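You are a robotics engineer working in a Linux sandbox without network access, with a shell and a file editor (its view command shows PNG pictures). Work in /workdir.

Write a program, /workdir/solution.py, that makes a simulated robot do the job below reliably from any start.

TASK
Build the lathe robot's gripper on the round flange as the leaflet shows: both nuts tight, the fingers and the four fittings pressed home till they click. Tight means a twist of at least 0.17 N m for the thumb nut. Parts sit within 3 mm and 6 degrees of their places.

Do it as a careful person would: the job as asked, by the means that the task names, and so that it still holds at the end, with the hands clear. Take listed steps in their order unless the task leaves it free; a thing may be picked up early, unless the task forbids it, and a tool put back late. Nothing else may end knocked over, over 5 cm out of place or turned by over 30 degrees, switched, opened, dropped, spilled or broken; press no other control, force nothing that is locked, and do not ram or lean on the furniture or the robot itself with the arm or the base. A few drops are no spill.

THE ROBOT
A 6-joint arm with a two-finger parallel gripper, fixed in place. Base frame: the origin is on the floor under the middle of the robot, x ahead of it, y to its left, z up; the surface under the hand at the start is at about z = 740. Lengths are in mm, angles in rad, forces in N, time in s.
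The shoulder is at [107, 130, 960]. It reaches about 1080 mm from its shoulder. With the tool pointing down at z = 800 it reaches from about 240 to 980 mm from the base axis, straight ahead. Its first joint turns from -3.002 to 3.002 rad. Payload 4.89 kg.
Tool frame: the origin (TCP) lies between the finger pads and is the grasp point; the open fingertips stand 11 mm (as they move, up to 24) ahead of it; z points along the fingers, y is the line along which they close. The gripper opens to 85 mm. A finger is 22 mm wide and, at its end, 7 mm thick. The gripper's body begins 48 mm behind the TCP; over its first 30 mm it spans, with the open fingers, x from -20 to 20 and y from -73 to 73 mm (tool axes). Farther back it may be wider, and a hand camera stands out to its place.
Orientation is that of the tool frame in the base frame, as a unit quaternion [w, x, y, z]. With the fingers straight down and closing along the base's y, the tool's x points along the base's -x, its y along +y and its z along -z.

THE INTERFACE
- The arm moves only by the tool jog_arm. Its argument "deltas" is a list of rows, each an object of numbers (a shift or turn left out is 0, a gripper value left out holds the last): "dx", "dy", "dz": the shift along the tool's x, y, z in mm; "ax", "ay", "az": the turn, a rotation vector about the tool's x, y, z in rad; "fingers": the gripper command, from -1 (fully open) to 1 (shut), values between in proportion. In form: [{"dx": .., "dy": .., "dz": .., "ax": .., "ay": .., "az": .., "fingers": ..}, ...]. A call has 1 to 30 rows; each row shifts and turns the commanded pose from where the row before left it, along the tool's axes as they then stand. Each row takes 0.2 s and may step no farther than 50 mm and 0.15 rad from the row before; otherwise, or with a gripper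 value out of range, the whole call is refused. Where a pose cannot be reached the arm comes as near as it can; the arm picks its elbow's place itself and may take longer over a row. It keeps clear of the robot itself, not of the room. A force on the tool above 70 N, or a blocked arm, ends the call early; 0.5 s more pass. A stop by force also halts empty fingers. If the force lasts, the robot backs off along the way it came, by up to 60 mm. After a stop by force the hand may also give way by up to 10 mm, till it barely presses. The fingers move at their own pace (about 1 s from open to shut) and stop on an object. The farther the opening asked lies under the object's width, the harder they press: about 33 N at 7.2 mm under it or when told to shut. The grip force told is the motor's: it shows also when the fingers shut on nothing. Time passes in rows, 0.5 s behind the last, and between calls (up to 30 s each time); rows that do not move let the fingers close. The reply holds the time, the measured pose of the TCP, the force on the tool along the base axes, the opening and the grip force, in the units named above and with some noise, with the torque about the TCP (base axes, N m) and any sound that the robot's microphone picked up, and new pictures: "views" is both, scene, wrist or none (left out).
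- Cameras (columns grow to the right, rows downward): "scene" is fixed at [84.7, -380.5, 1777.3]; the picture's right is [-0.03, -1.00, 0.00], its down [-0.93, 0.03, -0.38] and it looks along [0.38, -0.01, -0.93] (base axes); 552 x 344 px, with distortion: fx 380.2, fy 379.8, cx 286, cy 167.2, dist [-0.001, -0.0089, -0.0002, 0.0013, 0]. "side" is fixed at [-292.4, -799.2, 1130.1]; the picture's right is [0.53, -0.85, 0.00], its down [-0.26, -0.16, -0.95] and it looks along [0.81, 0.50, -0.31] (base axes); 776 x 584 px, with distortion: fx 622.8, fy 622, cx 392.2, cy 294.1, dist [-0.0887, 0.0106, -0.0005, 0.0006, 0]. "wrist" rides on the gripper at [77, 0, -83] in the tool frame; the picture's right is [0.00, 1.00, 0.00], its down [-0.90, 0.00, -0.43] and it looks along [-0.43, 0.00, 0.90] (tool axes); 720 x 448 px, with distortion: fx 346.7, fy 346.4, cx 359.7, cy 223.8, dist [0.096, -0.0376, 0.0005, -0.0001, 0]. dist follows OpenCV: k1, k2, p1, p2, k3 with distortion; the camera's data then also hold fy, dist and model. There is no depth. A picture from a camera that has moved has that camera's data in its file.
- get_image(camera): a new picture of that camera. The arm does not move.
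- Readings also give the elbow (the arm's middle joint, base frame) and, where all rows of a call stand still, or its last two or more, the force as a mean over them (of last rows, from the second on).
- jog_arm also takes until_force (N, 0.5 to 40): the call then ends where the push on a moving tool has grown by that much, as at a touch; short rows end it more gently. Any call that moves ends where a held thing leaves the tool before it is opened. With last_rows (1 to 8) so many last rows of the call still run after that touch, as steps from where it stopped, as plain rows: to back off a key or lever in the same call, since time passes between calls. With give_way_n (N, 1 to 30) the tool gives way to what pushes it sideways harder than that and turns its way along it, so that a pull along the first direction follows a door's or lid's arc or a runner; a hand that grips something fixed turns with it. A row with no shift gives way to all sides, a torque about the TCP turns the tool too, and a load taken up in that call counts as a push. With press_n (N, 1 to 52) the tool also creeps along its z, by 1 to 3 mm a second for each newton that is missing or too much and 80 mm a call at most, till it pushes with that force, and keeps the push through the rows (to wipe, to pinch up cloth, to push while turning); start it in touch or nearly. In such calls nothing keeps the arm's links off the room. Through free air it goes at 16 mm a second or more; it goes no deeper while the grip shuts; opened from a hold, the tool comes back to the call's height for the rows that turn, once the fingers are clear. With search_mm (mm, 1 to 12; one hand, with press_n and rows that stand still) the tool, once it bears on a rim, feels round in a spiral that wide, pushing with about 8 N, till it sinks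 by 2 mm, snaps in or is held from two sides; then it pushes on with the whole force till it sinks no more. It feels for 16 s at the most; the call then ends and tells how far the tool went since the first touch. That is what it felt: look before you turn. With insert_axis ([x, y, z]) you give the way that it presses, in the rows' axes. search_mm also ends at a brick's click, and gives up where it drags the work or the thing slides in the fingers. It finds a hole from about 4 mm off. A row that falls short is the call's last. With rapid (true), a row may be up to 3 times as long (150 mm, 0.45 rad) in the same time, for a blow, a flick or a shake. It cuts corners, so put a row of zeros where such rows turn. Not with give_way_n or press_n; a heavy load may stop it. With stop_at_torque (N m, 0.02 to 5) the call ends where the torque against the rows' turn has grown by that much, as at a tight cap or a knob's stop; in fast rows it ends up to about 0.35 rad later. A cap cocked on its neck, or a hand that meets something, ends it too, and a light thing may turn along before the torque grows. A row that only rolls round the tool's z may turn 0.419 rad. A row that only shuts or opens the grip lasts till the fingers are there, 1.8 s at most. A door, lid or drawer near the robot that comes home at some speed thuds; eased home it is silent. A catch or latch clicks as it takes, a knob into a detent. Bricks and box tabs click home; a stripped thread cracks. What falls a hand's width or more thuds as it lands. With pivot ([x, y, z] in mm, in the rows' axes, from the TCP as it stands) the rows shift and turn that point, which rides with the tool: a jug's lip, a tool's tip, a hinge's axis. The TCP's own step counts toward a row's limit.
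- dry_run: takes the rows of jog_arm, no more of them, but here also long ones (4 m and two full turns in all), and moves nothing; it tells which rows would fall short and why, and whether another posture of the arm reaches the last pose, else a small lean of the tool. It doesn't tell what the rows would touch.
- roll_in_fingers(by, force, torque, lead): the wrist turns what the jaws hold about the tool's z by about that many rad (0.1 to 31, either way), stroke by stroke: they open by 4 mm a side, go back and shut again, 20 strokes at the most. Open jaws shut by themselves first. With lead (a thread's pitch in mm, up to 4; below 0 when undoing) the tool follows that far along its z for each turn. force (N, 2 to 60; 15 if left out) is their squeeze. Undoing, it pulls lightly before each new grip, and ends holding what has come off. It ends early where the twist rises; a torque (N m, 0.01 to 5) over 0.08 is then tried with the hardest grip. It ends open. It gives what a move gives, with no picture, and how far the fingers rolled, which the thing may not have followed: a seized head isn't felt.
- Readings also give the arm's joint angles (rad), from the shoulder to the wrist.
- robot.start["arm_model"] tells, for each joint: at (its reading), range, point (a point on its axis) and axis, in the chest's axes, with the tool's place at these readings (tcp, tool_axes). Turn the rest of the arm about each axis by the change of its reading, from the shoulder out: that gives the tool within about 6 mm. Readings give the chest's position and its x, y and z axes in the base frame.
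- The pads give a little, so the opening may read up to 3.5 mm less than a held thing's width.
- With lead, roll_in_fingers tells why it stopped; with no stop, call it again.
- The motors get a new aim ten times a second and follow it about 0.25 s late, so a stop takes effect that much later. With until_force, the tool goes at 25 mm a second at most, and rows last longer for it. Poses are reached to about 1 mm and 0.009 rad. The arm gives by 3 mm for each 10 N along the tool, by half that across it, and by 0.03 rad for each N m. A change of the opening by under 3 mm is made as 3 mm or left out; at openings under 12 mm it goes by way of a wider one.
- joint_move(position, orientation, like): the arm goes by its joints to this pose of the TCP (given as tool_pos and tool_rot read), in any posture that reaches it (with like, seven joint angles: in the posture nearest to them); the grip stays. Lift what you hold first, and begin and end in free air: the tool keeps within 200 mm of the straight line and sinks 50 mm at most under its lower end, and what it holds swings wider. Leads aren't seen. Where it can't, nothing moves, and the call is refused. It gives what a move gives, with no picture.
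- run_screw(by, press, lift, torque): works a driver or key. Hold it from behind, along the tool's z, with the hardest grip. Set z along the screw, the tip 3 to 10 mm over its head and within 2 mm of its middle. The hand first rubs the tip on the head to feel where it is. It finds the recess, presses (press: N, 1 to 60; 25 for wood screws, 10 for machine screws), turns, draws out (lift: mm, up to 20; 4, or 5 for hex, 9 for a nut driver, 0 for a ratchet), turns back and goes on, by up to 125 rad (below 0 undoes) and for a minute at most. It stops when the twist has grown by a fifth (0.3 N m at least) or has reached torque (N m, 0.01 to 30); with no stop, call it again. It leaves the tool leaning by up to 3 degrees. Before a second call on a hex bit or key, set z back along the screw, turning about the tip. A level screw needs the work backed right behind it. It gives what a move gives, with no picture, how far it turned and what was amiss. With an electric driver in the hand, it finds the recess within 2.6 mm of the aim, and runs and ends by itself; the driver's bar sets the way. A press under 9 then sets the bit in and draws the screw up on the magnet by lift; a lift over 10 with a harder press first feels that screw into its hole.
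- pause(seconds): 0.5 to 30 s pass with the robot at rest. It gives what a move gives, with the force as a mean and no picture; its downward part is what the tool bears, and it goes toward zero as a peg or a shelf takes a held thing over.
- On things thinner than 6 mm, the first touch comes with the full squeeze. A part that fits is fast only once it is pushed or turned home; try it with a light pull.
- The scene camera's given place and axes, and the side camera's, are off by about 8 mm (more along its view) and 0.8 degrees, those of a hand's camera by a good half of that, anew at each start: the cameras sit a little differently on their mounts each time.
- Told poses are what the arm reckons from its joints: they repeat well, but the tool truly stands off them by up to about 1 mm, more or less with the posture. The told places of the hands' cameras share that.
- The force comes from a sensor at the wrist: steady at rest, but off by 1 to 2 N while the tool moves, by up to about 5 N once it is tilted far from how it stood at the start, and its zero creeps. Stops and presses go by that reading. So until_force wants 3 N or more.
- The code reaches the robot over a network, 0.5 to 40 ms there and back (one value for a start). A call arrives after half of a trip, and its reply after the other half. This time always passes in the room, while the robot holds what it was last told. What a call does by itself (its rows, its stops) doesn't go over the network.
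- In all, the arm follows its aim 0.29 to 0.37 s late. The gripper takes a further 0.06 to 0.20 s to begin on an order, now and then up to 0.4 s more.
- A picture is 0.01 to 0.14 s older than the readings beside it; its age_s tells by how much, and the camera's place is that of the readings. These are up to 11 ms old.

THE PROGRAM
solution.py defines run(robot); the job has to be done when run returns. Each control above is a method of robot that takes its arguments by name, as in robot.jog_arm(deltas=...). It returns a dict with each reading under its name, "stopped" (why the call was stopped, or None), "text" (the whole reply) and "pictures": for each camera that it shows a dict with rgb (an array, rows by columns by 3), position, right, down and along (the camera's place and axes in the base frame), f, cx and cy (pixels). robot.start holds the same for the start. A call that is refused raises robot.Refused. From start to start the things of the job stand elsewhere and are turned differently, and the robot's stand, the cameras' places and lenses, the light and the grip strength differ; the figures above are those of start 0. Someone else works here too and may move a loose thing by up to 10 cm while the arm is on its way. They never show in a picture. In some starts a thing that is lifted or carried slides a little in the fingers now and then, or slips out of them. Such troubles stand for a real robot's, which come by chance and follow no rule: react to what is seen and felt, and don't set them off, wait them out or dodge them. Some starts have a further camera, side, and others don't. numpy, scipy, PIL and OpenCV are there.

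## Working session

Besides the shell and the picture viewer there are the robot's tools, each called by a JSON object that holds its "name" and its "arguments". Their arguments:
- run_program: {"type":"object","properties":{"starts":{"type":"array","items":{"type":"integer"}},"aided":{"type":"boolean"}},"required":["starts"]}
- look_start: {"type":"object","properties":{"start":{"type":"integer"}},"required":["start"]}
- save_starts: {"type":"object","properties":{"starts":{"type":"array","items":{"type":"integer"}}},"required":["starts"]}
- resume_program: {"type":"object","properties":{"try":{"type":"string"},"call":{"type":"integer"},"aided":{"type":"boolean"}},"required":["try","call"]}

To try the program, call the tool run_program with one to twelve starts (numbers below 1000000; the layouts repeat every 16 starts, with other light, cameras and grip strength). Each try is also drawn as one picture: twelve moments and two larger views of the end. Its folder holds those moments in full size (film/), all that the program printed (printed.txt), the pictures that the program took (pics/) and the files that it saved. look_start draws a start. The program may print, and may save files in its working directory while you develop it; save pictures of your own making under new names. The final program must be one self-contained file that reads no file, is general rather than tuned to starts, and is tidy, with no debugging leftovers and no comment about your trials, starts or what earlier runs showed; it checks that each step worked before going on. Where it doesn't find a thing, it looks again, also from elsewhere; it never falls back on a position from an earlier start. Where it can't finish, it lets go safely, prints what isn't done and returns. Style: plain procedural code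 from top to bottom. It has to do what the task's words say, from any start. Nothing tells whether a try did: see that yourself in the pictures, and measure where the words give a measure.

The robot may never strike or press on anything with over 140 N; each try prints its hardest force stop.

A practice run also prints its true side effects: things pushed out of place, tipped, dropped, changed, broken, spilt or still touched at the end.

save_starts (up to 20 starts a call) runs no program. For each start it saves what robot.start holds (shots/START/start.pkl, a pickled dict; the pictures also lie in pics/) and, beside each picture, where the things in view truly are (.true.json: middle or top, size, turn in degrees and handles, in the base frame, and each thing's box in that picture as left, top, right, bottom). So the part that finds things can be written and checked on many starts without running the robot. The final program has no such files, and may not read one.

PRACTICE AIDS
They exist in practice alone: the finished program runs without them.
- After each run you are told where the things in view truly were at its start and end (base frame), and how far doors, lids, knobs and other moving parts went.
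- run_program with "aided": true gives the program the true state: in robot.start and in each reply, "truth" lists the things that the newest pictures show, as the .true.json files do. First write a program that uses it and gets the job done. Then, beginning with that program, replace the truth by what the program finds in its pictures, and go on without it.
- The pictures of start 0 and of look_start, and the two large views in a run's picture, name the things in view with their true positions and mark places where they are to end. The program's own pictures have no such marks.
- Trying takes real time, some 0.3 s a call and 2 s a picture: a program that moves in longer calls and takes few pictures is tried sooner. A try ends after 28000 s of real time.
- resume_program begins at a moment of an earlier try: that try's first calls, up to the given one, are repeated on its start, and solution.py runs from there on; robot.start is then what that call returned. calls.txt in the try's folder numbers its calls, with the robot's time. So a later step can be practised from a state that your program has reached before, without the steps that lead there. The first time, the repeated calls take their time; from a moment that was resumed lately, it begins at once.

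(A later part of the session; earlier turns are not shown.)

```bash
cd /workdir; ls; ls runs 2>/dev/null | tail -5; wc -l src/*; cat dev/build.py; cat dev/ev.sh; tail -5 /tmp/mon.txt
```

```text
run 023 drops(mixed incl leaflet/rack/part) 128-135
dev
pics
runs
shots
solution.py
src
start0
023_start132
023_start133
023_start136
023_start137
023_start138
  168 src/a_geometry.py
  111 src/b_parts.py
  212 src/c_vision.py
  322 src/d_scene.py
  222 src/e_arm.py
  189 src/f_find.py
  372 src/g_pick.py
  255 src/h_build.py
 1851 total
import glob,sys
t=''.join(open(f).read() for f in sorted(glob.glob('/workdir/src/[a-z]_*.py')))
if 'final' in sys.argv:
    t=''.join(l for l in t.splitlines(True) if not l.rstrip().endswith('#DEV'))
else:
    t+=open('/workdir/dev/hooks.py').read()
    if 'drops' in sys.argv: t+=open('/workdir/dev/drops.py').read()
compile(t,'solution.py','exec')
open('/workdir/solution.py','w').write(t)
print(len(t.splitlines()),'lines')
#!/bin/bash
# events of a run batch: ev.sh 014
for d in /workdir/runs/$1_start*; do echo "== $(basename $d)"; grep "SLIPPED\|GONE\|SHIFT\|DRAG\|RETRY\|NOT AS\|TAKE AGAIN\|NO CLICK\|BAD WIDTH\|END\|TROUBLE\|PUT BACK\|ON THE WAY\|DROP\|DRAW\|COLLECT\|Error" $d/log.txt | tr -s ' ' | cut -c1-110 | uniq -c | sed 's/^ *1 //; s/^ *//' | paste -sd';'; done
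20:22:32 351 3633 1 0.43
20:22:42 347 3637 1 0.36
20:22:52 347 3637 1 0.31
20:23:03 347 3637 1 0.26
20:23:13 347 3637 1 0.22
```

```bash
cd /workdir; cat src/a_geometry.py src/b_parts.py src/c_vision.py
```

```text
"""Build the air gripper on the round flange, in the leaflet's order.

Lengths are in mm, angles in rad. Poses are 4 x 4 matrices in the base frame. A part's own frame lies in the middle of
its foot, with z up and x pointing outward along the line of the studs. The flange's frame lies in the middle of its top.
"""
import cv2
import numpy as np
from numpy.linalg import inv, norm
from scipy.ndimage import gaussian_filter
from scipy.optimize import least_squares
from scipy.spatial import ConvexHull, KDTree
from scipy.spatial.transform import Rotation

UP = np.array([0.0, 0.0, 1.0])
S = {}  # what is known during the job: readings, calibration, where things are


class Trouble(Exception):
    """A step did not work."""


class Slipped(Exception):
    """The held part has left the fingers."""


# ---------------------------------------------------------------- geometry

def turn(vector):
    return Rotation.from_rotvec(vector).as_matrix()


def turn_of(rotation):
    return Rotation.from_matrix(rotation).as_rotvec()


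def frame(position, rotation=np.eye(3)):
    T = np.eye(4)
    T[:3, :3], T[:3, 3] = rotation, position
    return T


def upright(x, y, z, yaw=0.0):
    return frame([x, y, z], turn([0, 0, yaw]))


def raised(T, height):
    return frame(UP * height) @ T


def backed(T, distance):
    return T @ frame([0, 0, -distance])


def nudge(step):
    """A small change of pose: three shifts, and three turns given as arcs at a radius of 50 mm."""
    return frame(step[:3], turn(np.asarray(step[3:]) / 50))


def apply(T, points):
    return np.asarray(points, float) @ T[:3, :3].T + T[:3, 3]


def yaw_of(T):
    return np.arctan2(T[1, 0], T[0, 0])


def wrap(angle):
    return (angle + np.pi) % (2 * np.pi) - np.pi


def pointing_down(heading):
    """The tool's axes with the fingers down and the hand camera looking toward the heading."""
    c, s = np.cos(heading), np.sin(heading)
    return np.array([[-c, -s, 0], [-s, c, 0], [0, 0, -1.0]])


def swing(a, b):
    """The shortest turn, as a rotation vector, from one direction to another."""
    axis = np.cross(a, b) + [0, 1e-9, 0]
    return axis * np.arctan2(norm(axis), a @ b) / max(norm(axis), 1e-12)


# ---------------------------------------------------------------- shapes

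def circle(d, z, x=0.0, y=0.0, n=24):
    a = (np.arange(n) + 0.5) * 2 * np.pi / n
    r = d / 2 * (1 + np.pi ** 2 / (3 * n * n))
    return np.c_[x + r * np.cos(a), y + r * np.sin(a), np.full(n, float(z))]


def oblong(x0, x1, width, z):
    return np.array([[x0, -width / 2, z], [x1, -width / 2, z], [x1, width / 2, z], [x0, width / 2, z]], float)


def rounded(length, width, r, z):
    corners = []
    for k, (sx, sy) in enumerate(((1, 1), (-1, 1), (-1, -1), (1, -1))):
        a = np.linspace(0, np.pi / 2, 5) + k * np.pi / 2
        corners.append(np.c_[sx * (length / 2 - r) + r * np.cos(a), sy * (width / 2 - r) + r * np.sin(a), np.full(5, z)])
    return np.vstack(corners)


def rod(d, z0, z1, x=0.0, top=None, n=24):
    return circle(d, z0, x, n=n), circle(top or d, z1, x, n=n)


def block(x0, x1, width, z0, z1):
    return oblong(x0, x1, width, z0), oblong(x0, x1, width, z1)


def prism(outline, z0, z1):
    return tuple(np.c_[np.array(outline, float), np.full(len(outline), z)] for z in (z0, z1))


def shape(solids, marks=(), step=1.2):
    """A thing made of convex solids (each a lower and an upper outline) and of outlines marked on its top faces.

    Each row of its edges holds a point, the edge's direction, the normals of the two faces that meet there,
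    whether the edge is sharp, and the length that the point stands for.
    """
    lines, hulls = [], []
    for low, high in solids:
        side = np.cross(np.roll(low, -1, 0) - low, high - low)
        side /= norm(side, axis=1)[:, None]
        hulls.append((np.vstack([side, UP, -UP]), np.r_[(side * low).sum(1), high[0, 2], -low[0, 2]]))
        for i in range(len(low)):
            lines += [(high[i - 1], high[i], side[i - 1], UP, True), (low[i - 1], low[i], side[i - 1], -UP, True),
                      (low[i], high[i], side[i - 1], side[i], side[i - 1] @ side[i] < 0.8)]
    for ring in marks:
        lines += [(ring[i - 1], ring[i], UP, UP, True) for i in range(len(ring))]
    edges = []
    for a, b, first, second, sharp in lines:
        length = norm(b - a)
        n = int(length / step + 0.4) or 1
        points = a + np.outer((np.arange(n) + 0.5) / n, b - a)
        edges.append(np.c_[points, np.tile(np.r_[(b - a) / length, first, second, sharp, length / n], (n, 1))])
    edges = np.vstack(edges)
    cloud = np.vstack([edges[:, :3]] + [skin(low, high, 2.5 * step) for low, high in solids])
    top, cloud = cloud[:, 2].max(), cloud[np.unique(np.round(cloud / (2.5 * step)), axis=0, return_index=True)[1]]
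    return dict(edges=edges[~seams(edges, hulls)], hulls=hulls, solids=solids, cloud=cloud, top=top)


def seams(edges, hulls):
    """Which edge points are no edge to the eye, because another solid carries one of their faces on."""
    def inside(points):
        return np.any([(points @ normals.T < offsets).all(1) for normals, offsets in hulls], 0)
    flat = np.zeros(len(edges), bool)
    for face, other in ((edges[:, 6:9], edges[:, 9:12]), (edges[:, 9:12], edges[:, 6:9])):
        onward = other - face * (face * other).sum(1)[:, None]
        beyond = edges[:, :3] + 0.4 * onward / (norm(onward, axis=1)[:, None] + 1e-9)
        flat |= inside(beyond - 0.02 * face) & ~inside(beyond + 0.02 * face) & (norm(onward, axis=1) > 0.1)
    return flat


def skin(low, high, step):
    """Points all over the faces of a solid."""
    def between(a, b):
        return np.linspace(a, b, int(norm(b - a, axis=-1).max() / step) + 2).reshape(-1, 3)
    low, high = np.split(np.linspace([low, high], np.roll([low, high], 1, 1), int(norm(low[1] - low[0]) / step) + 3)
                         .swapaxes(0, 1).reshape(-1, 3), 2)
    return np.vstack([between(low, high), between(low, low.mean(0)), between(high, high.mean(0))])


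def plate(height, marks):
    outline = rounded(126, 56, 8, 0)[:, :2]
    return shape([prism(outline, 0, height - 0.45)], marks + [circle(7, height - 0.4, x) for x in (-52, 52)], step=2)




# ---------------------------------------------------------------- the parts, the fixtures and the hand

def pad_shape():
    lips = [prism([(-4.6, 0), (-4.6, 13), (-9.3, 13)], 0, 31.3), prism([(-4.6, 0), (-9.3, -13), (-4.6, -13)], 0, 31.3)]
    return shape([block(-4.6, 9, 26, 0, 31.3)] + lips, [circle(6.8, 31.3, 1.9)])


def valve_shape():
    return shape([rod(7.6, 0, 12), rod(13.6, 12, 22), rod(16, 22, 38.8)])


PORTS = {'orange fitting': (32, 52), 'brass nozzle': (-32, 52), 'red valve': (32, -52), 'blue valve': (-32, -52)}
RACK_HOLES = (-67.5, -22.5, 22.5, 67.5)
SHAPES = {
    'orange fitting': shape([rod(7.6, 0, 12), rod(14, 12, 49.2), rod(13.8, 49.2, 56.5)]),
    'brass nozzle': shape([rod(7.6, 0, 12), rod(16, 12, 27.5), rod(12, 27.5, 59), rod(12, 59, 77, top=4)]),
    'red valve': valve_shape(),
    'blue valve': valve_shape(),
    'spring': shape([rod(21.1, 0, 12.7)], [circle(16.7, 12.7)]),
    'housing': plate(30, [circle(36.6, 29.6)]),
    'piston': shape([rod(35.6, 0, 9.5), rod(10, 9.5, 35)]),
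    'jaw guide': plate(24, [oblong(-33.8, 33.8, 25, 23.6)]),
    'wedge': shape([(oblong(-12, 12, 24, 0), oblong(-8.5, 8.5, 24, 15.7))], [circle(11, 15.7)]),
    'jaw': shape([(oblong(-7.7, 12.3, 24, 0), oblong(-12, 12.3, 24, 17)), block(-4.6, 9.3, 16, 17, 41.5)]),
    'cover': plate(8, [oblong(13.3, 34.7, 17.7, 7.6), oblong(-34.7, -13.3, 17.7, 7.6)]),
    'nut': shape([rod(13.6, 0, 19.5), rod(22, 19.5, 32.1)], [circle(6.6, 33)]),
    'finger': shape([block(-12, 12, 28, 0, 20), block(4.2, 12, 28, 20, 47.6), rod(5.8, 20, 41.2, -3.7)]),
    'pad': pad_shape(),
    'flange': shape([block(-94, 94, 100, -36, -28), rod(156, -15, 0, n=48), rod(14, 0, 6), rod(6, 0, 76, -52), rod(6, 0, 76, 52)],
                    [circle(24, 0, x, y, n=32) for x, y in PORTS.values()], step=1.6),
    'rack': shape([block(-98, 98, 16, 0, 3), block(-84.5, 84.5, 30, 0, 17.2)], [circle(9, 17.2, x) for x in RACK_HOLES], step=2),
    'leaflet': shape([(oblong(-216, 216, 260, 0) + [0, 130, 0], oblong(-216, 216, 6, 255) + [0, 155, 0])], step=4),
}

# Each part's number, colour, and in how many turns it looks the same (0: it is round).
PARTS = {
    'housing': (1, 'grey', 2), 'jaw guide': (1, 'blue', 2), 'cover': (1, 'grey', 2),
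    'orange fitting': (1, 'orange', 0), 'brass nozzle': (1, 'brass', 0), 'red valve': (1, 'red', 0), 'blue valve': (1, 'blue', 0),
    'spring': (1, 'grey', 0), 'piston': (1, 'grey', 0), 'wedge': (1, 'brass', 2), 'jaw': (2, 'grey', 1),
    'nut': (2, 'brass', 0), 'finger': (2, 'grey', 1), 'pad': (2, 'green', 1),
}
PLATES = ('housing', 'jaw guide', 'cover')
EITHER_WAY_UP = ('spring', 'housing', 'cover', 'pad')
# The tints of each colour; brass looks olive where it mirrors the table.
COLOURS = {'table': [(-0.33, 0.03)], 'grey': [(0, 0)], 'brass': [(0.28, -1.1), (-0.1, -0.65)], 'green': [(-0.93, -0.77)],
           'blue': [(-0.6, 0.66)], 'red': [(1.17, 0.03)], 'wood': [(0.28, -0.42)], 'orange': [(0.6, -0.87)]}

FLANGE_HEIGHT, FLANGE_RADIUS = 36.0, 78.0
RINGS = shape([], [circle(24, 0, x, y, n=32) for x, y in PORTS.values()])


def mass_centre(kind):
    solids = [np.vstack(solid) for solid in SHAPES[kind]['solids']]
    return np.average([s.mean(0) for s in solids], 0, [ConvexHull(s).volume for s in solids])


def resting_faces(kind):
    """The planes on which a part can come to rest, as rows of outward normal and offset; its foot comes first."""
    centre, planes = mass_centre(kind), ConvexHull(np.vstack(sum(SHAPES[kind]['solids'], ()))).equations
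    planes = planes[np.unique(planes.round(2) + 0.0, axis=0, return_index=True)[1]]
    heights = -planes[:, :3] @ centre - planes[:, 3]
    under = centre + planes[:, :3] * heights[:, None]
    tallest = 70 if kind in ('housing', 'jaw guide') else 2 * heights.min() + 5
    steady = ((under @ planes[:, :3].T + planes[:, 3]).max(1) < 0.15) & (heights < tallest)
    planes = planes[steady | (planes[:, 2] < -0.999)]
    return planes[planes[:, 2].argsort()]


def resting(kind, plane):
    """The part tipped onto one of its faces, with its middle over the origin."""
    rotation = turn(swing(plane[:3], -UP))
    return frame([*-rotation[:2, 2] * SHAPES[kind]['top'] / 2, -plane[3]], rotation)


def fallen_rests(kind):
    """The ways of lying on the table that look different from each other and from standing."""
    rests, looks = [], []
    for plane in resting_faces(kind):
        x, y, z = plane[:3]
        look = [(0, 0), (x, y), (abs(x), abs(y))][PARTS[kind][2]] + (z,)
        if kind in EITHER_WAY_UP:
            look = look[0], abs(look[1]), abs(z)
        if all(norm(np.subtract(look, other)) > 0.08 for other in looks):
            looks.append(look)
            rests.append(resting(kind, plane))
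    return rests[1:]


FALLEN = {kind: fallen_rests(kind) for kind in PARTS}


def fingertip(width):
    return np.interp(width, [0, 12, 21, 30, 42, 55, 68, 85], [24.1, 24.0, 23.6, 23.2, 21.7, 19.5, 16.5, 10.6])


def finger_boxes(width):
    """One finger at this opening as boxes in the tool's frame: half its width in x, then its spans in y and z."""
    y, z = width / 2, fingertip(width)
    return [(11, y, y + 7.5, z - 38, z), (8, y, y + 13, z - 38, z - 5), (20, y, y + 15, -70, z - 38),
            (14, y, y + 32, -70, z - 44), (14, y, y / 2 + 51, -70, z - 58)]


def hand_boxes(width):
    """The hand at this opening, with its camera and plug, as boxes in the tool's frame: their middles and half sizes."""
    spans = [(-x, x, *sorted((side * y0, side * y1)), z0, z1) for x, y0, y1, z0, z1 in finger_boxes(width) for side in (-1, 1)]
    spans += [(-20, 20, -66 - width / 12, 66 + width / 12, -110, -48), (-38, 38, -40, 40, -150, -68),
              (0, 105, -17, 17, -135, -73), (-64, 0, -20, 20, -130, -78)]
    spans = np.array(spans, float)
    return (spans[:, 1::2] + spans[:, ::2]) / 2, (spans[:, 1::2] - spans[:, ::2]) / 2
# ---------------------------------------------------------------- pictures

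def make_view(picture, width=None):
    """A picture with its camera. A width (the gripper's opening) marks it as the hand camera's."""
    axes = Rotation.from_matrix(np.c_[picture['right'], picture['down'], picture['along']]).as_matrix()
    rgb = cv2.GaussianBlur(np.asarray(picture['rgb'], np.float32), (0, 0), 0.6)
    view = dict(picture=picture, width=width, told=frame(picture['position'], axes), rgb=rgb, clear=np.ones(rgb.shape[:2], np.uint8),
                K=np.array([[picture['f'], 0, picture['cx']], [0, picture.get('fy', picture['f']), picture['cy']], [0, 0, 1]]),
                dist=np.array(picture.get('dist', np.zeros(5)), float))
    view['cam'] = view['told']
    if width is not None:
        view['cam'] = view['told'] @ S['correction']
        for side in (-1, 1):
            for half_x, y0, y1, z0, z1 in finger_boxes(width):
                corners = np.array([[x, side * y, z] for x in (-half_x, half_x) for y in (y0, y1) for z in (max(z0, -60), z1)])
                fill(view['clear'], project(view, S['mount'] @ S['correction'], corners), 0)
    return view


def project(view, cam, points):
    p = (points - cam[:3, 3]) @ cam[:3, :3]
    x, y = np.clip(p[:, :2] / np.maximum(p[:, 2:], 1.0), -1.3, 1.3).T
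    k1, k2, p1, p2, k3 = view['dist'][:5]
    r2 = x * x + y * y
    g = 1 + r2 * (k1 + r2 * (k2 + r2 * k3))
    bent = np.c_[x * g + 2 * p1 * x * y + p2 * (r2 + 2 * x * x), y * g + p1 * (r2 + 2 * y * y) + 2 * p2 * x * y]
    return bent * np.diag(view['K'])[:2] + view['K'][:2, 2]


def ground(view, uv, z):
    """The points at height z that these pixels show."""
    p = cv2.undistortPoints(np.array(uv, float).reshape(-1, 1, 2), view['K'], view['dist'])[:, 0]
    rays = np.c_[p, np.ones(len(p))] @ view['cam'][:3, :3].T
    return view['cam'][:3, 3] + rays * ((z - view['cam'][2, 3]) / np.minimum(rays[:, 2], -1e-3))[:, None]


def fill(mask, uv, value=1):
    cv2.fillConvexPoly(mask, cv2.convexHull(np.int32(np.round(uv * 16))), value, shift=4)


def sample(image, uv):
    uv = np.asarray(uv, np.float32)
    return cv2.remap(image, uv[..., 0], uv[..., 1], cv2.INTER_LINEAR, borderMode=cv2.BORDER_REPLICATE)


def in_sight(view, uv, border=4):
    h, w = view['clear'].shape
    u, v = np.round(uv).astype(int).T
    inside = (u >= border) & (v >= border) & (u < w - border) & (v < h - border)
    return inside & (view['clear'][np.clip(v, 0, h - 1), np.clip(u, 0, w - 1)] > 0)


def chroma(rgb):
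    """Red over green and blue over green, as logarithms: light and shade drop out, a colour cast only shifts them."""
    t = np.log(rgb + 6)
    return np.stack([t[..., 0] - t[..., 1], t[..., 2] - t[..., 1]], -1)


# ---------------------------------------------------------------- fitting shapes to the edges in pictures

CHANCE = 0.2  # the share of a shape's edges that is found in a wrong place, too


def hidden_by(hulls, eye, points):
    hidden = np.zeros(len(points), bool)
    for normals, offsets in hulls:
        rate = (points - eye) @ normals.T
        t = (offsets - 0.25 - normals @ eye) / np.where(rate == 0, 1e-9, rate)
        hidden |= np.where(rate < 0, t, 0).max(1) < np.where(rate >= 0, t, 1).min(1)
    return hidden


def seen_edges(model, view, cam):
    """The edge points that a camera (its pose in the model's frame) sees, their pixels, normals and lengths there."""
    e = model['edges']
    sight = cam[:3, 3] - e[:, :3]
    first, second = (e[:, 6:9] * sight).sum(1) > 0, (e[:, 9:12] * sight).sum(1) > 0
    e = e[np.where(e[:, 12] > 0, first | second, first != second)]
    e = e[~hidden_by(model['hulls'], cam[:3, 3], e[:, :3])]
    uv = project(view, cam, e[:, :3])
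    along = project(view, cam, e[:, :3] + e[:, 3:6]) - uv
    size = norm(along, axis=1) + 1e-9
    ok = in_sight(view, uv)
    return e[ok, :3], uv[ok], (along[:, ::-1] * [-1, 1] / size[:, None])[ok], (size * e[:, 13])[ok]


def match_edges(view, uv, normal, reach):
    """How far along its normal the likeliest edge lies from each point (pixels), and how clear it is (0 to 1)."""
    s = np.arange(-reach - 1, reach + 1.01, 0.5)
    line = uv[:, None] + s[None, :, None] * normal[:, None]
    profile = sum(sample(view['rgb'], line + k * normal[:, None, ::-1] * [1, -1]) for k in (-1, 0, 1)) / 3
    slope = norm((profile[:, 2:] - profile[:, :-2]) / (profile.mean(1, keepdims=True) + 25), axis=2)
    middle, s = slope[:, 1:-1], s[2:-2]
    merit = ((middle >= slope[:, :-2]) & (middle >= slope[:, 2:])) * middle / (middle + 0.15) * np.exp(-0.8 * (s / reach) ** 2)
    k = merit.argmax(1)
    a, b, c = (slope[np.arange(len(uv)), k + i] for i in range(3))
    offset = s[k] + 0.25 * np.clip((a - c) / (a - 2 * b + c - 1e-9), -1, 1)
    return offset, np.where(merit.max(1) > 0, b * b / (b * b + 0.06 ** 2), 0)


def fit(model, views, cameras, x, reaches=(6, 4, 3, 2, 2), prior=0.0):
    """Adjust x till the model's edges lie on those in the views; cameras(x) gives their poses in the model's frame.

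    Returns x and the share of the model's edges that was found.
    """
    first = np.array(x, float)
    x, found = first.copy(), 0.0
    stiffness = np.eye(len(x)) * prior
    for reach in reaches:
        varied = [cameras(x + 0.01 * d) for d in np.eye(len(x))]
        rows = []
        for i, (view, cam) in enumerate(zip(views, cameras(x))):
            points, uv, normal, length = seen_edges(model, view, cam)
            if len(points) > 5:
                slopes = [((project(view, cams[i], points) - uv) * normal).sum(1) / 0.01 for cams in varied]
                rows.append(np.column_stack([*match_edges(view, uv, normal, reach), length, *slopes]))
        if not rows:
            return x, 0.0
        rows = np.vstack(rows)
        offset, weight, J = rows[:, 0], rows[:, 1] * rows[:, 2], rows[:, 3:]
        step = np.zeros(len(x))
        for scale in (reach, reach / 2, reach / 4):
            w = weight / (1 + ((offset - J @ step) / scale) ** 2) ** 2
            step = np.linalg.solve(J.T @ (J * w[:, None]) + stiffness + 0.01 * np.eye(len(x)),
                                   J.T @ (w * offset) - stiffness @ (x - first))
        x += step
        found = (weight * np.exp(-(offset - J @ step) ** 2)).sum() / rows[:, 2].sum()
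    return x, found


def fit_on_table(model, views, pose, reaches=(6, 4, 3, 2, 2)):
    """Slide and turn a thing on its support till it fits the views."""
    def posed(x):
        return upright(pose[0, 3] + x[0], pose[1, 3] + x[1], pose[2, 3], x[2] / 20) @ frame([0, 0, 0], pose[:3, :3])
    x, found = fit(model, views, lambda x: [inv(posed(x)) @ v['cam'] for v in views], np.zeros(3), reaches, prior=1.0)
    return posed(x), found


def edge_maps(view):
    """For each of eight directions, how clear an edge across it is at each pixel."""
    if 'maps' not in view:
        level = 8 * cv2.GaussianBlur(view['rgb'], (0, 0), 3) + 200
        gx, gy = (cv2.Sobel(view['rgb'], -1, *order) / level for order in ((1, 0), (0, 1)))
        a, b, size = (gx * gx - gy * gy).sum(2), 2 * (gx * gy).sum(2), (gx * gx + gy * gy).sum(2) + 1e-9
        strength = np.sqrt(size) / (np.sqrt(size) + 0.08) * view['clear']
        view['maps'] = np.array([strength * (0.5 + (a * np.cos(t) + b * np.sin(t)) / size / 2) ** 3
                                 for t in np.arange(8) * np.pi / 4], np.float32)
    return view['maps']


def search(model, views, poses, radius, step, rise=0):
    """Slide each pose to where the model's edges agree best with the views. Returns the poses, the best first."""
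    s = np.arange(-radius, radius + 0.1, step)
    shifts = np.float32([(x, y, z, 1) for x in s for y in s for z in np.arange(-rise, rise + 0.1, step)])
    results = []
    for pose in poses:
        total = np.zeros(len(shifts))
        for view in views:
            seen = seen_edges(model, view, inv(pose) @ view['cam'])
            stride = len(seen[0]) // 120 + 1
            points, uv, normal, length = (a[::stride] for a in seen)
            rates = [project(view, view['cam'], apply(pose, points) + d) - uv for d in np.eye(3)]
            u, v = np.int32(shifts @ np.float32(rates + [uv + 0.5]).transpose(2, 0, 1))
            k = np.int32(np.rint(np.arctan2(normal[:, 1], normal[:, 0]) * 8 / np.pi)) % 8
            h, w = view['clear'].shape
            clearness = edge_maps(view).take((k * h + v.clip(0, h - 1)) * w + u.clip(0, w - 1))
            total += (clearness @ np.float32(length) - CHANCE * length.sum()) * stride
        results.append((total.max(), frame(shifts[total.argmax(), :3]) @ pose))
    return [pose for _, pose in sorted(results, key=lambda r: -r[0])]


def spot_flange(view):
    """The flange's rough pose, from the four coloured rings round its ports, or None."""
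    step, z = 3.0, S['table'] + FLANGE_HEIGHT
    s = np.arange(-1100, 1100, step)
    grid = np.dstack([*np.meshgrid(s, s, indexing='ij'), np.full((len(s), len(s)), z)])
    uv = project(view, view['cam'], grid.reshape(-1, 3))
    inside = in_sight(view, uv).reshape(len(s), -1)
    colour = chroma(sample(view['rgb'], uv.reshape(len(s), -1, 2)))
    around = [(cv2.medianBlur(np.uint8(np.clip(c * 100 + 128, 0, 255)), 15) - 128.0) / 100 for c in cv2.split(colour)]
    red, blue = (cv2.GaussianBlur(c, (0, 0), 1.5) - a for c, a in zip(cv2.split(colour), around))
    signs = {'orange fitting': np.minimum(red, -blue), 'brass nozzle': -blue - red,
             'red valve': red + blue / 2, 'blue valve': 1.5 * np.minimum(blue, -red)}
    best, pose = 0.08, None
    for yaw in np.radians(np.arange(0, 360, 5)):
        shifts = -np.round(np.array(list(PORTS.values())) @ turn([0, 0, yaw])[:2, :2].T / step).astype(int)
        score = np.min([np.roll(signs[name] * inside, shift, (0, 1)) for name, shift in zip(PORTS, shifts)], 0)
        k = np.unravel_index(score.argmax(), score.shape)
        if score[k] > best:
            best, pose = score[k], upright(*grid[k], yaw)
    return pose




def calibrate(views, flange):
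    """Find the flange's pose and how the hand camera sits on its mount, from views of the rings from all round."""
    middles = np.array([(x, y, 0.0) for x, y in PORTS.values()])
    pixels = []
    for view in views:
        tries = [flange @ upright(0, 0, 0, yaw) for yaw in np.radians([-4, -2, 0, 2, 4])]
        pose, _ = fit_on_table(RINGS, [view], search(RINGS, [view], tries, 27, 1.5)[0])
        pixels.append(project(view, view['cam'], apply(pose, middles)))

    def cameras(x):
        return [inv(flange @ upright(*x[:3], x[3] / 50)) @ view['told'] @ nudge(x[4:]) for view in views]

    def misses(x):
        return np.ravel([project(view, cam, middles) - uv for view, cam, uv in zip(views, cameras(x), pixels)])

    x, found = fit(RINGS, views, cameras, least_squares(misses, np.zeros(10), loss='soft_l1').x, (4, 3, 2, 2))
    return flange @ upright(*x[:3], x[3] / 50), nudge(x[4:]), found
```

```bash
cd /workdir; cat src/d_scene.py
```

```text
# ---------------------------------------------------------------- finding the things on the table

def colour_at(view, colour):
    """Where the view shows this colour."""
    if 'labels' not in view:
        tint = chroma(cv2.GaussianBlur(view['rgb'], (0, 0), 0.8)) - S['white']
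        view['labels'] = np.uint8(np.argmin([norm(tint[:, :, None] - np.float32(t), axis=3).min(2) for t in COLOURS.values()], 0))
    return (view['labels'] == list(COLOURS).index(colour)) & (view['clear'] > 0)


def grown(mask, pixels):
    return cv2.dilate(np.uint8(mask), np.ones((2 * pixels + 1,) * 2, np.uint8)) > 0


def outline(view, kind, pose, margin=0):
    """The pixels that a thing covers."""
    mask = np.zeros_like(view['clear'])
    for low, high in SHAPES[kind]['solids']:
        points = np.vstack([low + (high - low) * s for s in np.linspace(0, 1, 12 if kind == 'leaflet' else 2)])
        if kind == 'leaflet':
            points = np.vstack([points + (np.roll(points, 1, 0) - points) * s for s in np.linspace(0, 1, 12)])
        points = apply(pose, points)
        points = points[(points - view['cam'][:3, 3]) @ view['cam'][:3, 2] > 10]
        if len(points) > 2:
            fill(mask, project(view, view['cam'], points))
    return grown(mask, margin)


def bare_table(views, x, y):
    """Over a grid in the flange's frame: its points, where some view shows bare table, and where only something else."""
    grid = np.dstack([*np.meshgrid(x, y), np.full((len(y), len(x)), -FLANGE_HEIGHT)])
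    seen, bare = np.zeros(grid.shape[:2], bool), np.zeros(grid.shape[:2], bool)
    for view in views:
        uv = project(view, view['cam'], apply(S['flange'], grid.reshape(-1, 3)))
        inside = in_sight(view, uv).reshape(len(y), -1)
        seen |= inside
        bare |= inside & (sample(np.float32(colour_at(view, 'table')), uv.reshape(len(y), -1, 2)) > 0.5)
    return grid, bare, seen & ~bare


def find_leaflet(views):
    """The leaflet stands where a strip as long as it is hides the table, behind the flange."""
    step = 5.0
    grid, bare, hidden = bare_table(views, np.arange(-600, 601, step), np.arange(100, 460, step))
    evidence = np.float32(hidden) - bare
    best, pose = 0.3, None
    for yaw in np.radians(np.arange(-30, 31, 1.0)):
        s = np.arange(-260, 261, step)
        a, b = (np.dstack(np.meshgrid(s, s)) @ turn([0, 0, yaw])[:2, :2]).transpose(2, 0, 1)
        inside = (abs(a) < 216) & (b > 0) & (b < 50)
        kernel = np.float32(np.where(inside, 1, -1.0 * ((abs(a) < 250) & (b > -40) & (b < 50))))
        score = cv2.filter2D(evidence, -1, kernel / abs(kernel).sum(), borderType=cv2.BORDER_CONSTANT)
        k = np.unravel_index(score.argmax(), score.shape)
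        if score[k] > best:
            best, pose = score[k], S['flange'] @ upright(*grid[k], yaw)
    return pose


def note_table(views):
    """Note the table's edges, but for the far one, which may be out of sight, and a grid of spots that lie well inside them."""
    grid, bare, _ = bare_table(views, np.arange(-800, 801, 5.0), np.arange(-450, 551, 5.0))
    _, labels, sizes, _ = cv2.connectedComponentsWithStats(cv2.erode(np.uint8(bare), np.ones((3, 3), np.uint8)))
    grid = apply(S['flange'], grid)
    top = np.float32(grid[labels == 1 + sizes[1:, 4].argmax()][:, :2])
    S['edges'] = ConvexHull(cv2.boxPoints(cv2.minAreaRect(top))).equations
    S['spots'] = grid[::4, ::4][inside_table(grid[::4, ::4]) > 90]
    S['edges'] = S['edges'][S['edges'][:, :2] @ S['flange'][:2, 1] < 0.7]


def inside_table(points):
    """How far points lie inside the table's edges."""
    return -(points[..., :2] @ S['edges'][:, :2].T + S['edges'][:, 2]).max(-1)


def over_table(view):
    """The pixels that have the table top behind them."""
    if 'table' not in view:
        h, w = view['clear'].shape
        uv = np.dstack(np.meshgrid(np.arange(4, w, 8), np.arange(4, h, 8)))
        view['table'] = cv2.resize(inside_table(ground(view, uv, S['table'])).reshape(len(uv), -1), (w, h)) > 0
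    return view['table']


def middle_of(thing):
    return apply(thing['pose'], [0, 0, SHAPES[thing['kind']]['top'] / 2])


def cloud_of(kind, pose):
    return apply(pose, SHAPES[kind]['cloud'])


def loose(kind=None):
    return [t for t in S['things'] if not t.get('fixed') and kind in (None, t['kind'])]


def nearest(kind, point, within=np.inf):
    things = [t for t in loose(kind) if norm((middle_of(t) - point)[:2]) < within]
    return min(things, key=lambda t: norm((middle_of(t) - point)[:2]), default=None)


def missing(kind):
    return sum(t['kind'] == kind for t in S['things']) < (PARTS[kind][0] if kind in PARTS else 1)


def forget(thing):
    S['things'] = [t for t in S['things'] if t is not thing]


def shown(view, kind, pose):
    """The share of a thing that lies in the view, clear of the fingers."""
    return in_sight(view, project(view, view['cam'], cloud_of(kind, pose)[::3])).mean()


def tinted(view, kind, pose, colour):
    """The share of a thing's outline that the view shows in this colour."""
    mask = outline(view, kind, pose) & (view['clear'] > 0)
    return colour_at(view, colour)[mask].sum() / (mask.sum() + 1)


def patches(view, colour):
    """The patches of a colour that lie on the table and belong to no known thing: their masks, middles (pixels) and areas (mm2)."""
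    free = colour_at(view, colour) & over_table(view)
    for thing in S['things']:
        key = thing['kind'], thing['pose'].tobytes()
        if key not in view:
            view[key] = np.packbits(outline(view, thing['kind'], thing['pose'], 8 if thing['kind'] == 'leaflet' else 3))
        free = free & (np.unpackbits(view[key], count=free.size).reshape(free.shape) == 0)
    free = cv2.morphologyEx(np.uint8(free), cv2.MORPH_OPEN, np.ones((4, 4), np.uint8))
    count, labels, _, middles = cv2.connectedComponentsWithStats(np.uint8(grown(free, 3)))
    for i in range(1, count):
        mask = (labels == i) & (free > 0)
        sight = ground(view, middles[i], S['table'] + 15)[0] - view['cam'][:3, 3]
        area = mask.sum() * ((sight @ view['cam'][:3, 2]) / view['K'][0, 0]) ** 2
        if 60 < area < 14000 and norm(sight) < 520 and colour_at(view, 'table')[grown(mask, 6) & ~grown(mask, 4)].mean() > 0.25:
            yield mask, middles[i], area


def cut_off(view, mask):
    rim = grown(mask, 3)
    return bool(not (view['clear'] & over_table(view))[rim].all() or rim[[0, -1]].any() or rim[:, [0, -1]].any())


def explain(views, view, mask, middle, kind, rest):
    """How well a patch is explained by a thing that rests in a given way: a mark from 0 to 1, and the thing's pose."""
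    cloud, colour = cloud_of(kind, rest), PARTS[kind][1] if kind in PARTS else 'wood'
    length, height = np.ptp(cloud[:, :2], axis=0).max(), cloud[:, 2].max()
    alike = 1 if abs(rest[2, 2]) < 0.99 else PARTS[kind][2] if kind in PARTS else 2
    spot = ground(view, middle, S['table'] + 0.65 * height)[0]
    yaws = np.linspace(0, 2 * np.pi / alike, int(np.clip(0.75 * length, 24, 60) / alike), endpoint=False) if alike else [0]
    tries = [upright(*spot[:2], S['table'], yaw) @ rest for yaw in yaws]
    others = [v for v in views if v is not view and shown(v, kind, tries[0]) > 0.9 and tinted(v, kind, tries[0], colour) > 0.1]
    chosen = [view] + sorted(others, key=lambda v: norm(v['cam'][:3, 3] - spot))[:2]
    large, results = length > 100, []
    if large:
        tries = [frame(T[:3, 3], turn([0, 0, yaw]) @ T[:3, :3]) for T in search(SHAPES[kind], chosen, tries, 36, 3)[:3]
                 for yaw in np.radians((-3, -1.5, 0, 1.5, 3))]
    for pose in search(SHAPES[kind], chosen, tries, *((10, 1) if large else (14, 1.4)))[:2 if large else 5]:
        pose, found = fit_on_table(SHAPES[kind], chosen, pose, (4, 3, 2, 2) if large else (3, 2, 2))
        inside = outline(view, kind, pose)
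        mark = found * grown(inside, 1)[mask].mean() * min(1, 4 * mask.sum() / (inside.sum() + 1))
        results.append((mark * min(1, max(shown(v, kind, pose) for v in chosen) / 0.7), pose))
    return max(results, key=lambda r: r[0])


def identify(views, view, mask, middle, kinds, thorough):
    """The thing, of these kinds, that explains a patch best. Standing things, and kinds that are still missing, are preferred."""
    things = []
    for fallen in (False, True):
        for kind in kinds:
            doubt = 0.06 * (not missing(kind)) + (0.12 if kind in PLATES else 0.04) * fallen
            for rest in FALLEN.get(kind, []) if fallen else [np.eye(4)]:
                mark, pose = explain(views, view, mask, middle, kind, rest)
                things.append(dict(kind=kind, pose=pose, mark=mark - doubt, fixed=kind == 'rack'))
        best = max(things, key=lambda t: t['mark'])
        if best['mark'] > (0.68 if thorough else 0.5):
            break
    S.setdefault('ranks', []).append(sorted(things, key=lambda t: -t['mark'])[:3])  #DEV
    return best


def take_stock(views, target=None):
    """Add to the known things whatever lies unexplained in these views; what lies near the target gets most care."""
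    for large in (True, False):
        for colour in list(COLOURS)[1:]:
            kinds = [k for k in PARTS if PARTS[k][1] == colour and (k in PLATES) == large] + ['rack'] * (large and colour == 'wood')
            kinds = [k for k in kinds if sum(t['kind'] == k and t.get('fixed', False) for t in S['things']) < PARTS.get(k, [1])[0]]
            tried = []
            while kinds:
                todo = [(cut_off(view, mask), -area, i, mask, middle) for i, view in enumerate(views)
                        for mask, middle, area in patches(view, colour)
                        if (area > 2000 if large else area < 2400) and (i, *middle.round()) not in tried]
                if not todo:
                    break
                _, _, i, mask, middle = min(todo, key=lambda p: p[:3])
                tried.append((i, *middle.round()))
                thorough = target is not None and norm(ground(views[i], middle, target[2])[0] - target) < 40
                thing = identify(views, views[i], mask, middle, kinds, thorough)
                if thing['mark'] > 0.33:
                    S['things'].append(thing)
        if large:
            look_in_rack(views)


def look_in_rack(views):
    """Find out which of the missing fittings stand in the rack's holes."""
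    for pose in [t['pose'] @ frame([x, 0, 5]) for t in S['things'] if t['kind'] == 'rack' for x in RACK_HOLES]:
        things = []
        for kind in [k for k in PORTS if all(t['kind'] != k for t in S['things']) and not nearest(None, pose[:3, 3], 5)]:
            chosen = [v for v in views if shown(v, kind, pose) > 0.9]
            tint = max([tinted(v, kind, pose, PARTS[kind][1]) for v in chosen], default=0)
            things.append(dict(kind=kind, pose=pose, mark=fit_on_table(SHAPES[kind], chosen, pose, (2, 2))[1] + min(tint, 0.2)))
        S['things'] += [t for t in sorted(things, key=lambda t: t['mark'])[-1:] if t['mark'] > 0.56]


def review(views, target=None):
    """Bring the known things up to date with the last of these views. The target is identified anew in any case."""
    view, doubted = views[-1], []
    for thing in [t for t in loose() if not t.get('stray')]:
        kind, pose = thing['kind'], thing['pose']
        if thing is target or (shown(view, kind, pose) > 0.9 and norm(pose[:3, 3] - view['cam'][:3, 3]) < 450
                               and fit_on_table(SHAPES[kind], [view], pose, (4, 2))[1] < 0.3):
            doubted.append(thing)
            forget(thing)
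    take_stock(views, target and middle_of(target))
    for thing in doubted:
        kind, pose = thing['kind'], thing['pose']
        if thing is target:
            still_there = fit_on_table(SHAPES[kind], [view], pose, (3, 2, 2))[1] > 0.55
        else:
            still_there = tinted(view, kind, pose, 'table') < (0.8 if PARTS[kind][1] == 'grey' else 0.6)
        if still_there and not nearest(None, middle_of(thing), 20):
            S['things'].append(thing)


# ---------------------------------------------------------------- finding a part that leans, or lies on the work

def remembered(view):
    """What is kept of a view for a later comparison: its picture, the arm's stand, and where the known things were."""
    return dict(picture=view['picture'], width=view['width'], stand=view['stand'], things=[(t['kind'], t['pose']) for t in S['things']])


def changed(memory, after):
    """How much each pixel of a view differs from an earlier view from the same stand (0 to 1). Known moves are left out."""
    before, (h, w) = make_view(memory['picture'], memory['width']), after['clear'].shape
    there = project(before, before['cam'], ground(after, np.dstack(np.meshgrid(range(w), range(h))), S['flange'][2, 3]))
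    old, new = (np.log(cv2.GaussianBlur(rgb, (0, 0), 0.8) + 15) for rgb in (sample(before['rgb'], there.reshape(h, w, 2)), after['rgb']))
    new -= np.median(new - old, (0, 1))
    change = np.maximum(new - cv2.dilate(old, None), cv2.erode(old, None) - new).max(2)
    then, now = memory['things'], remembered(after)['things']
    for things, others in ((then, now), (now, then)):
        for kind, pose in things:
            if not any(kind == other and norm((pose - T)[:3, 3]) < 5 for other, T in others):
                change[outline(after, kind, pose, 6)] = 0
    return np.float32(np.clip(change / 0.3, 0, 1) * after['clear'] * before['clear'])


def changed_on_table(memory, after):
    """The places on the table, away from the flange, where something has changed; the largest first."""
    _, _, sizes, middles = cv2.connectedComponentsWithStats(np.uint8(cv2.GaussianBlur(changed(memory, after), (0, 0), 3) > 0.5))
    spots = [ground(after, middles[i], S['table'] + 15)[0] for i in 1 + np.argsort(-sizes[1:, 4]) if sizes[i, 4] > 100]
    return [spot for spot in spots if inside_table(spot) > 0 and norm(spot - S['flange'][:3, 3]) > 120][:3]


def changed_on_work(kind, memories, afters):
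    """The places round the flange that have changed as seen from several sides, the plainest first."""
    grid = np.moveaxis(np.float32(np.mgrid[-180:181:4, -180:181:4, -32:130:4]), 0, -1)
    size, changes = np.ptp(SHAPES[kind]['cloud'], axis=0).max(), [changed(*pair) for pair in zip(memories, afters)]
    pixels = [np.float32([project(view, view['cam'], apply(S['flange'], row.reshape(-1, 3))) for row in grid]) for view in afters]
    for _ in range(3):
        agreed = np.prod([sample(change, uv) + 0.15 for change, uv in zip(changes, pixels)], 0).reshape(grid.shape[:3])
        score = gaussian_filter(agreed, size / 19, mode='constant') * (1 - norm(grid[..., :2], axis=3) / 350)
        if score.max() < 0.03:
            return
        log('changed', grid.reshape(-1, 3)[score.argmax()], score.max())  #DEV
        yield apply(S['flange'], grid.reshape(-1, 3)[score.argmax()])
        for change, uv in zip(changes, pixels):
            cv2.circle(change, np.int32(uv.reshape(-1, 2)[score.argmax()]), int(0.6 * size), 0, -1)


def attitudes(kind, step):
    """Turns about a step apart that cover all the ways in which a part can lie."""
    spins = np.arange(0, 2 * np.pi / PARTS[kind][2], step) if PARTS[kind][2] else [0]
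    tilts = np.arange(0, (np.pi / 2 if kind in EITHER_WAY_UP else np.pi) + step / 2, np.pi / 2 / np.ceil(np.pi / 2 / step))
    return [turn([0, 0, yaw]) @ turn([0, tilt, 0]) @ turn([0, 0, spin - yaw]) for tilt in tilts for spin in spins
            for yaw in np.linspace(0, 2 * np.pi, int(2 * np.pi * np.sin(tilt) / step) + 1, endpoint=False)]


def new_edges(view):
    """The view for a coarse search: its edges are widened, and those of the known things count for nothing."""
    known = np.zeros_like(view['clear'])
    for thing in S['things']:
        u, v = np.int32(seen_edges(SHAPES[thing['kind']], view, inv(thing['pose']) @ view['cam'])[1].round()).T
        known[v, u] = 1
    maps = np.where(grown(known, 2), np.minimum(edge_maps(view), CHANCE), edge_maps(view))
    return dict(view, maps=np.array([cv2.GaussianBlur(cv2.dilate(m, None), (0, 0), 1.5) - 0.08 for m in maps]))


def any_pose(kind, views, spot):
    """The pose, however it is turned, in which a part near this spot fits the views best, and the share of its edges found."""
    model, foot, coarse = SHAPES[kind], frame(-UP * SHAPES[kind]['top'] / 2), [new_edges(view) for view in views]
    step, shifts = (0.19, (28, 4, 24)) if kind in PLATES else (0.33, (15, 2.5, 15))
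    results = []
    for start in search(model, coarse, [frame(spot, R) @ foot for R in attitudes(kind, step)], *shifts)[:50]:
        middle = start @ inv(foot)
        x, found = fit(model, views, lambda x: [inv(middle @ nudge(x) @ foot) @ v['cam'] for v in views], np.zeros(6), (8, 6, 4, 3, 2, 2), 1.0)
        pose = middle @ nudge(x) @ foot
        length = sum(seen_edges(model, view, inv(pose) @ view['cam'])[3].sum() for view in views)
        results.append(((found - CHANCE) * length, pose, found))
    return max(results, key=lambda r: r[0])[1:]


def exposed(view, thing):
    """The share of a thing that the view shows, and that no other thing hides."""
    points = cloud_of(thing['kind'], thing['pose'])
    free = in_sight(view, project(view, view['cam'], points))
    for other in S['things']:
        if other is not thing:
            local = inv(other['pose'])
            free &= ~hidden_by(SHAPES[other['kind']]['hulls'], apply(local, view['cam'][:3, 3]), apply(local, points))
    return free.mean()
```

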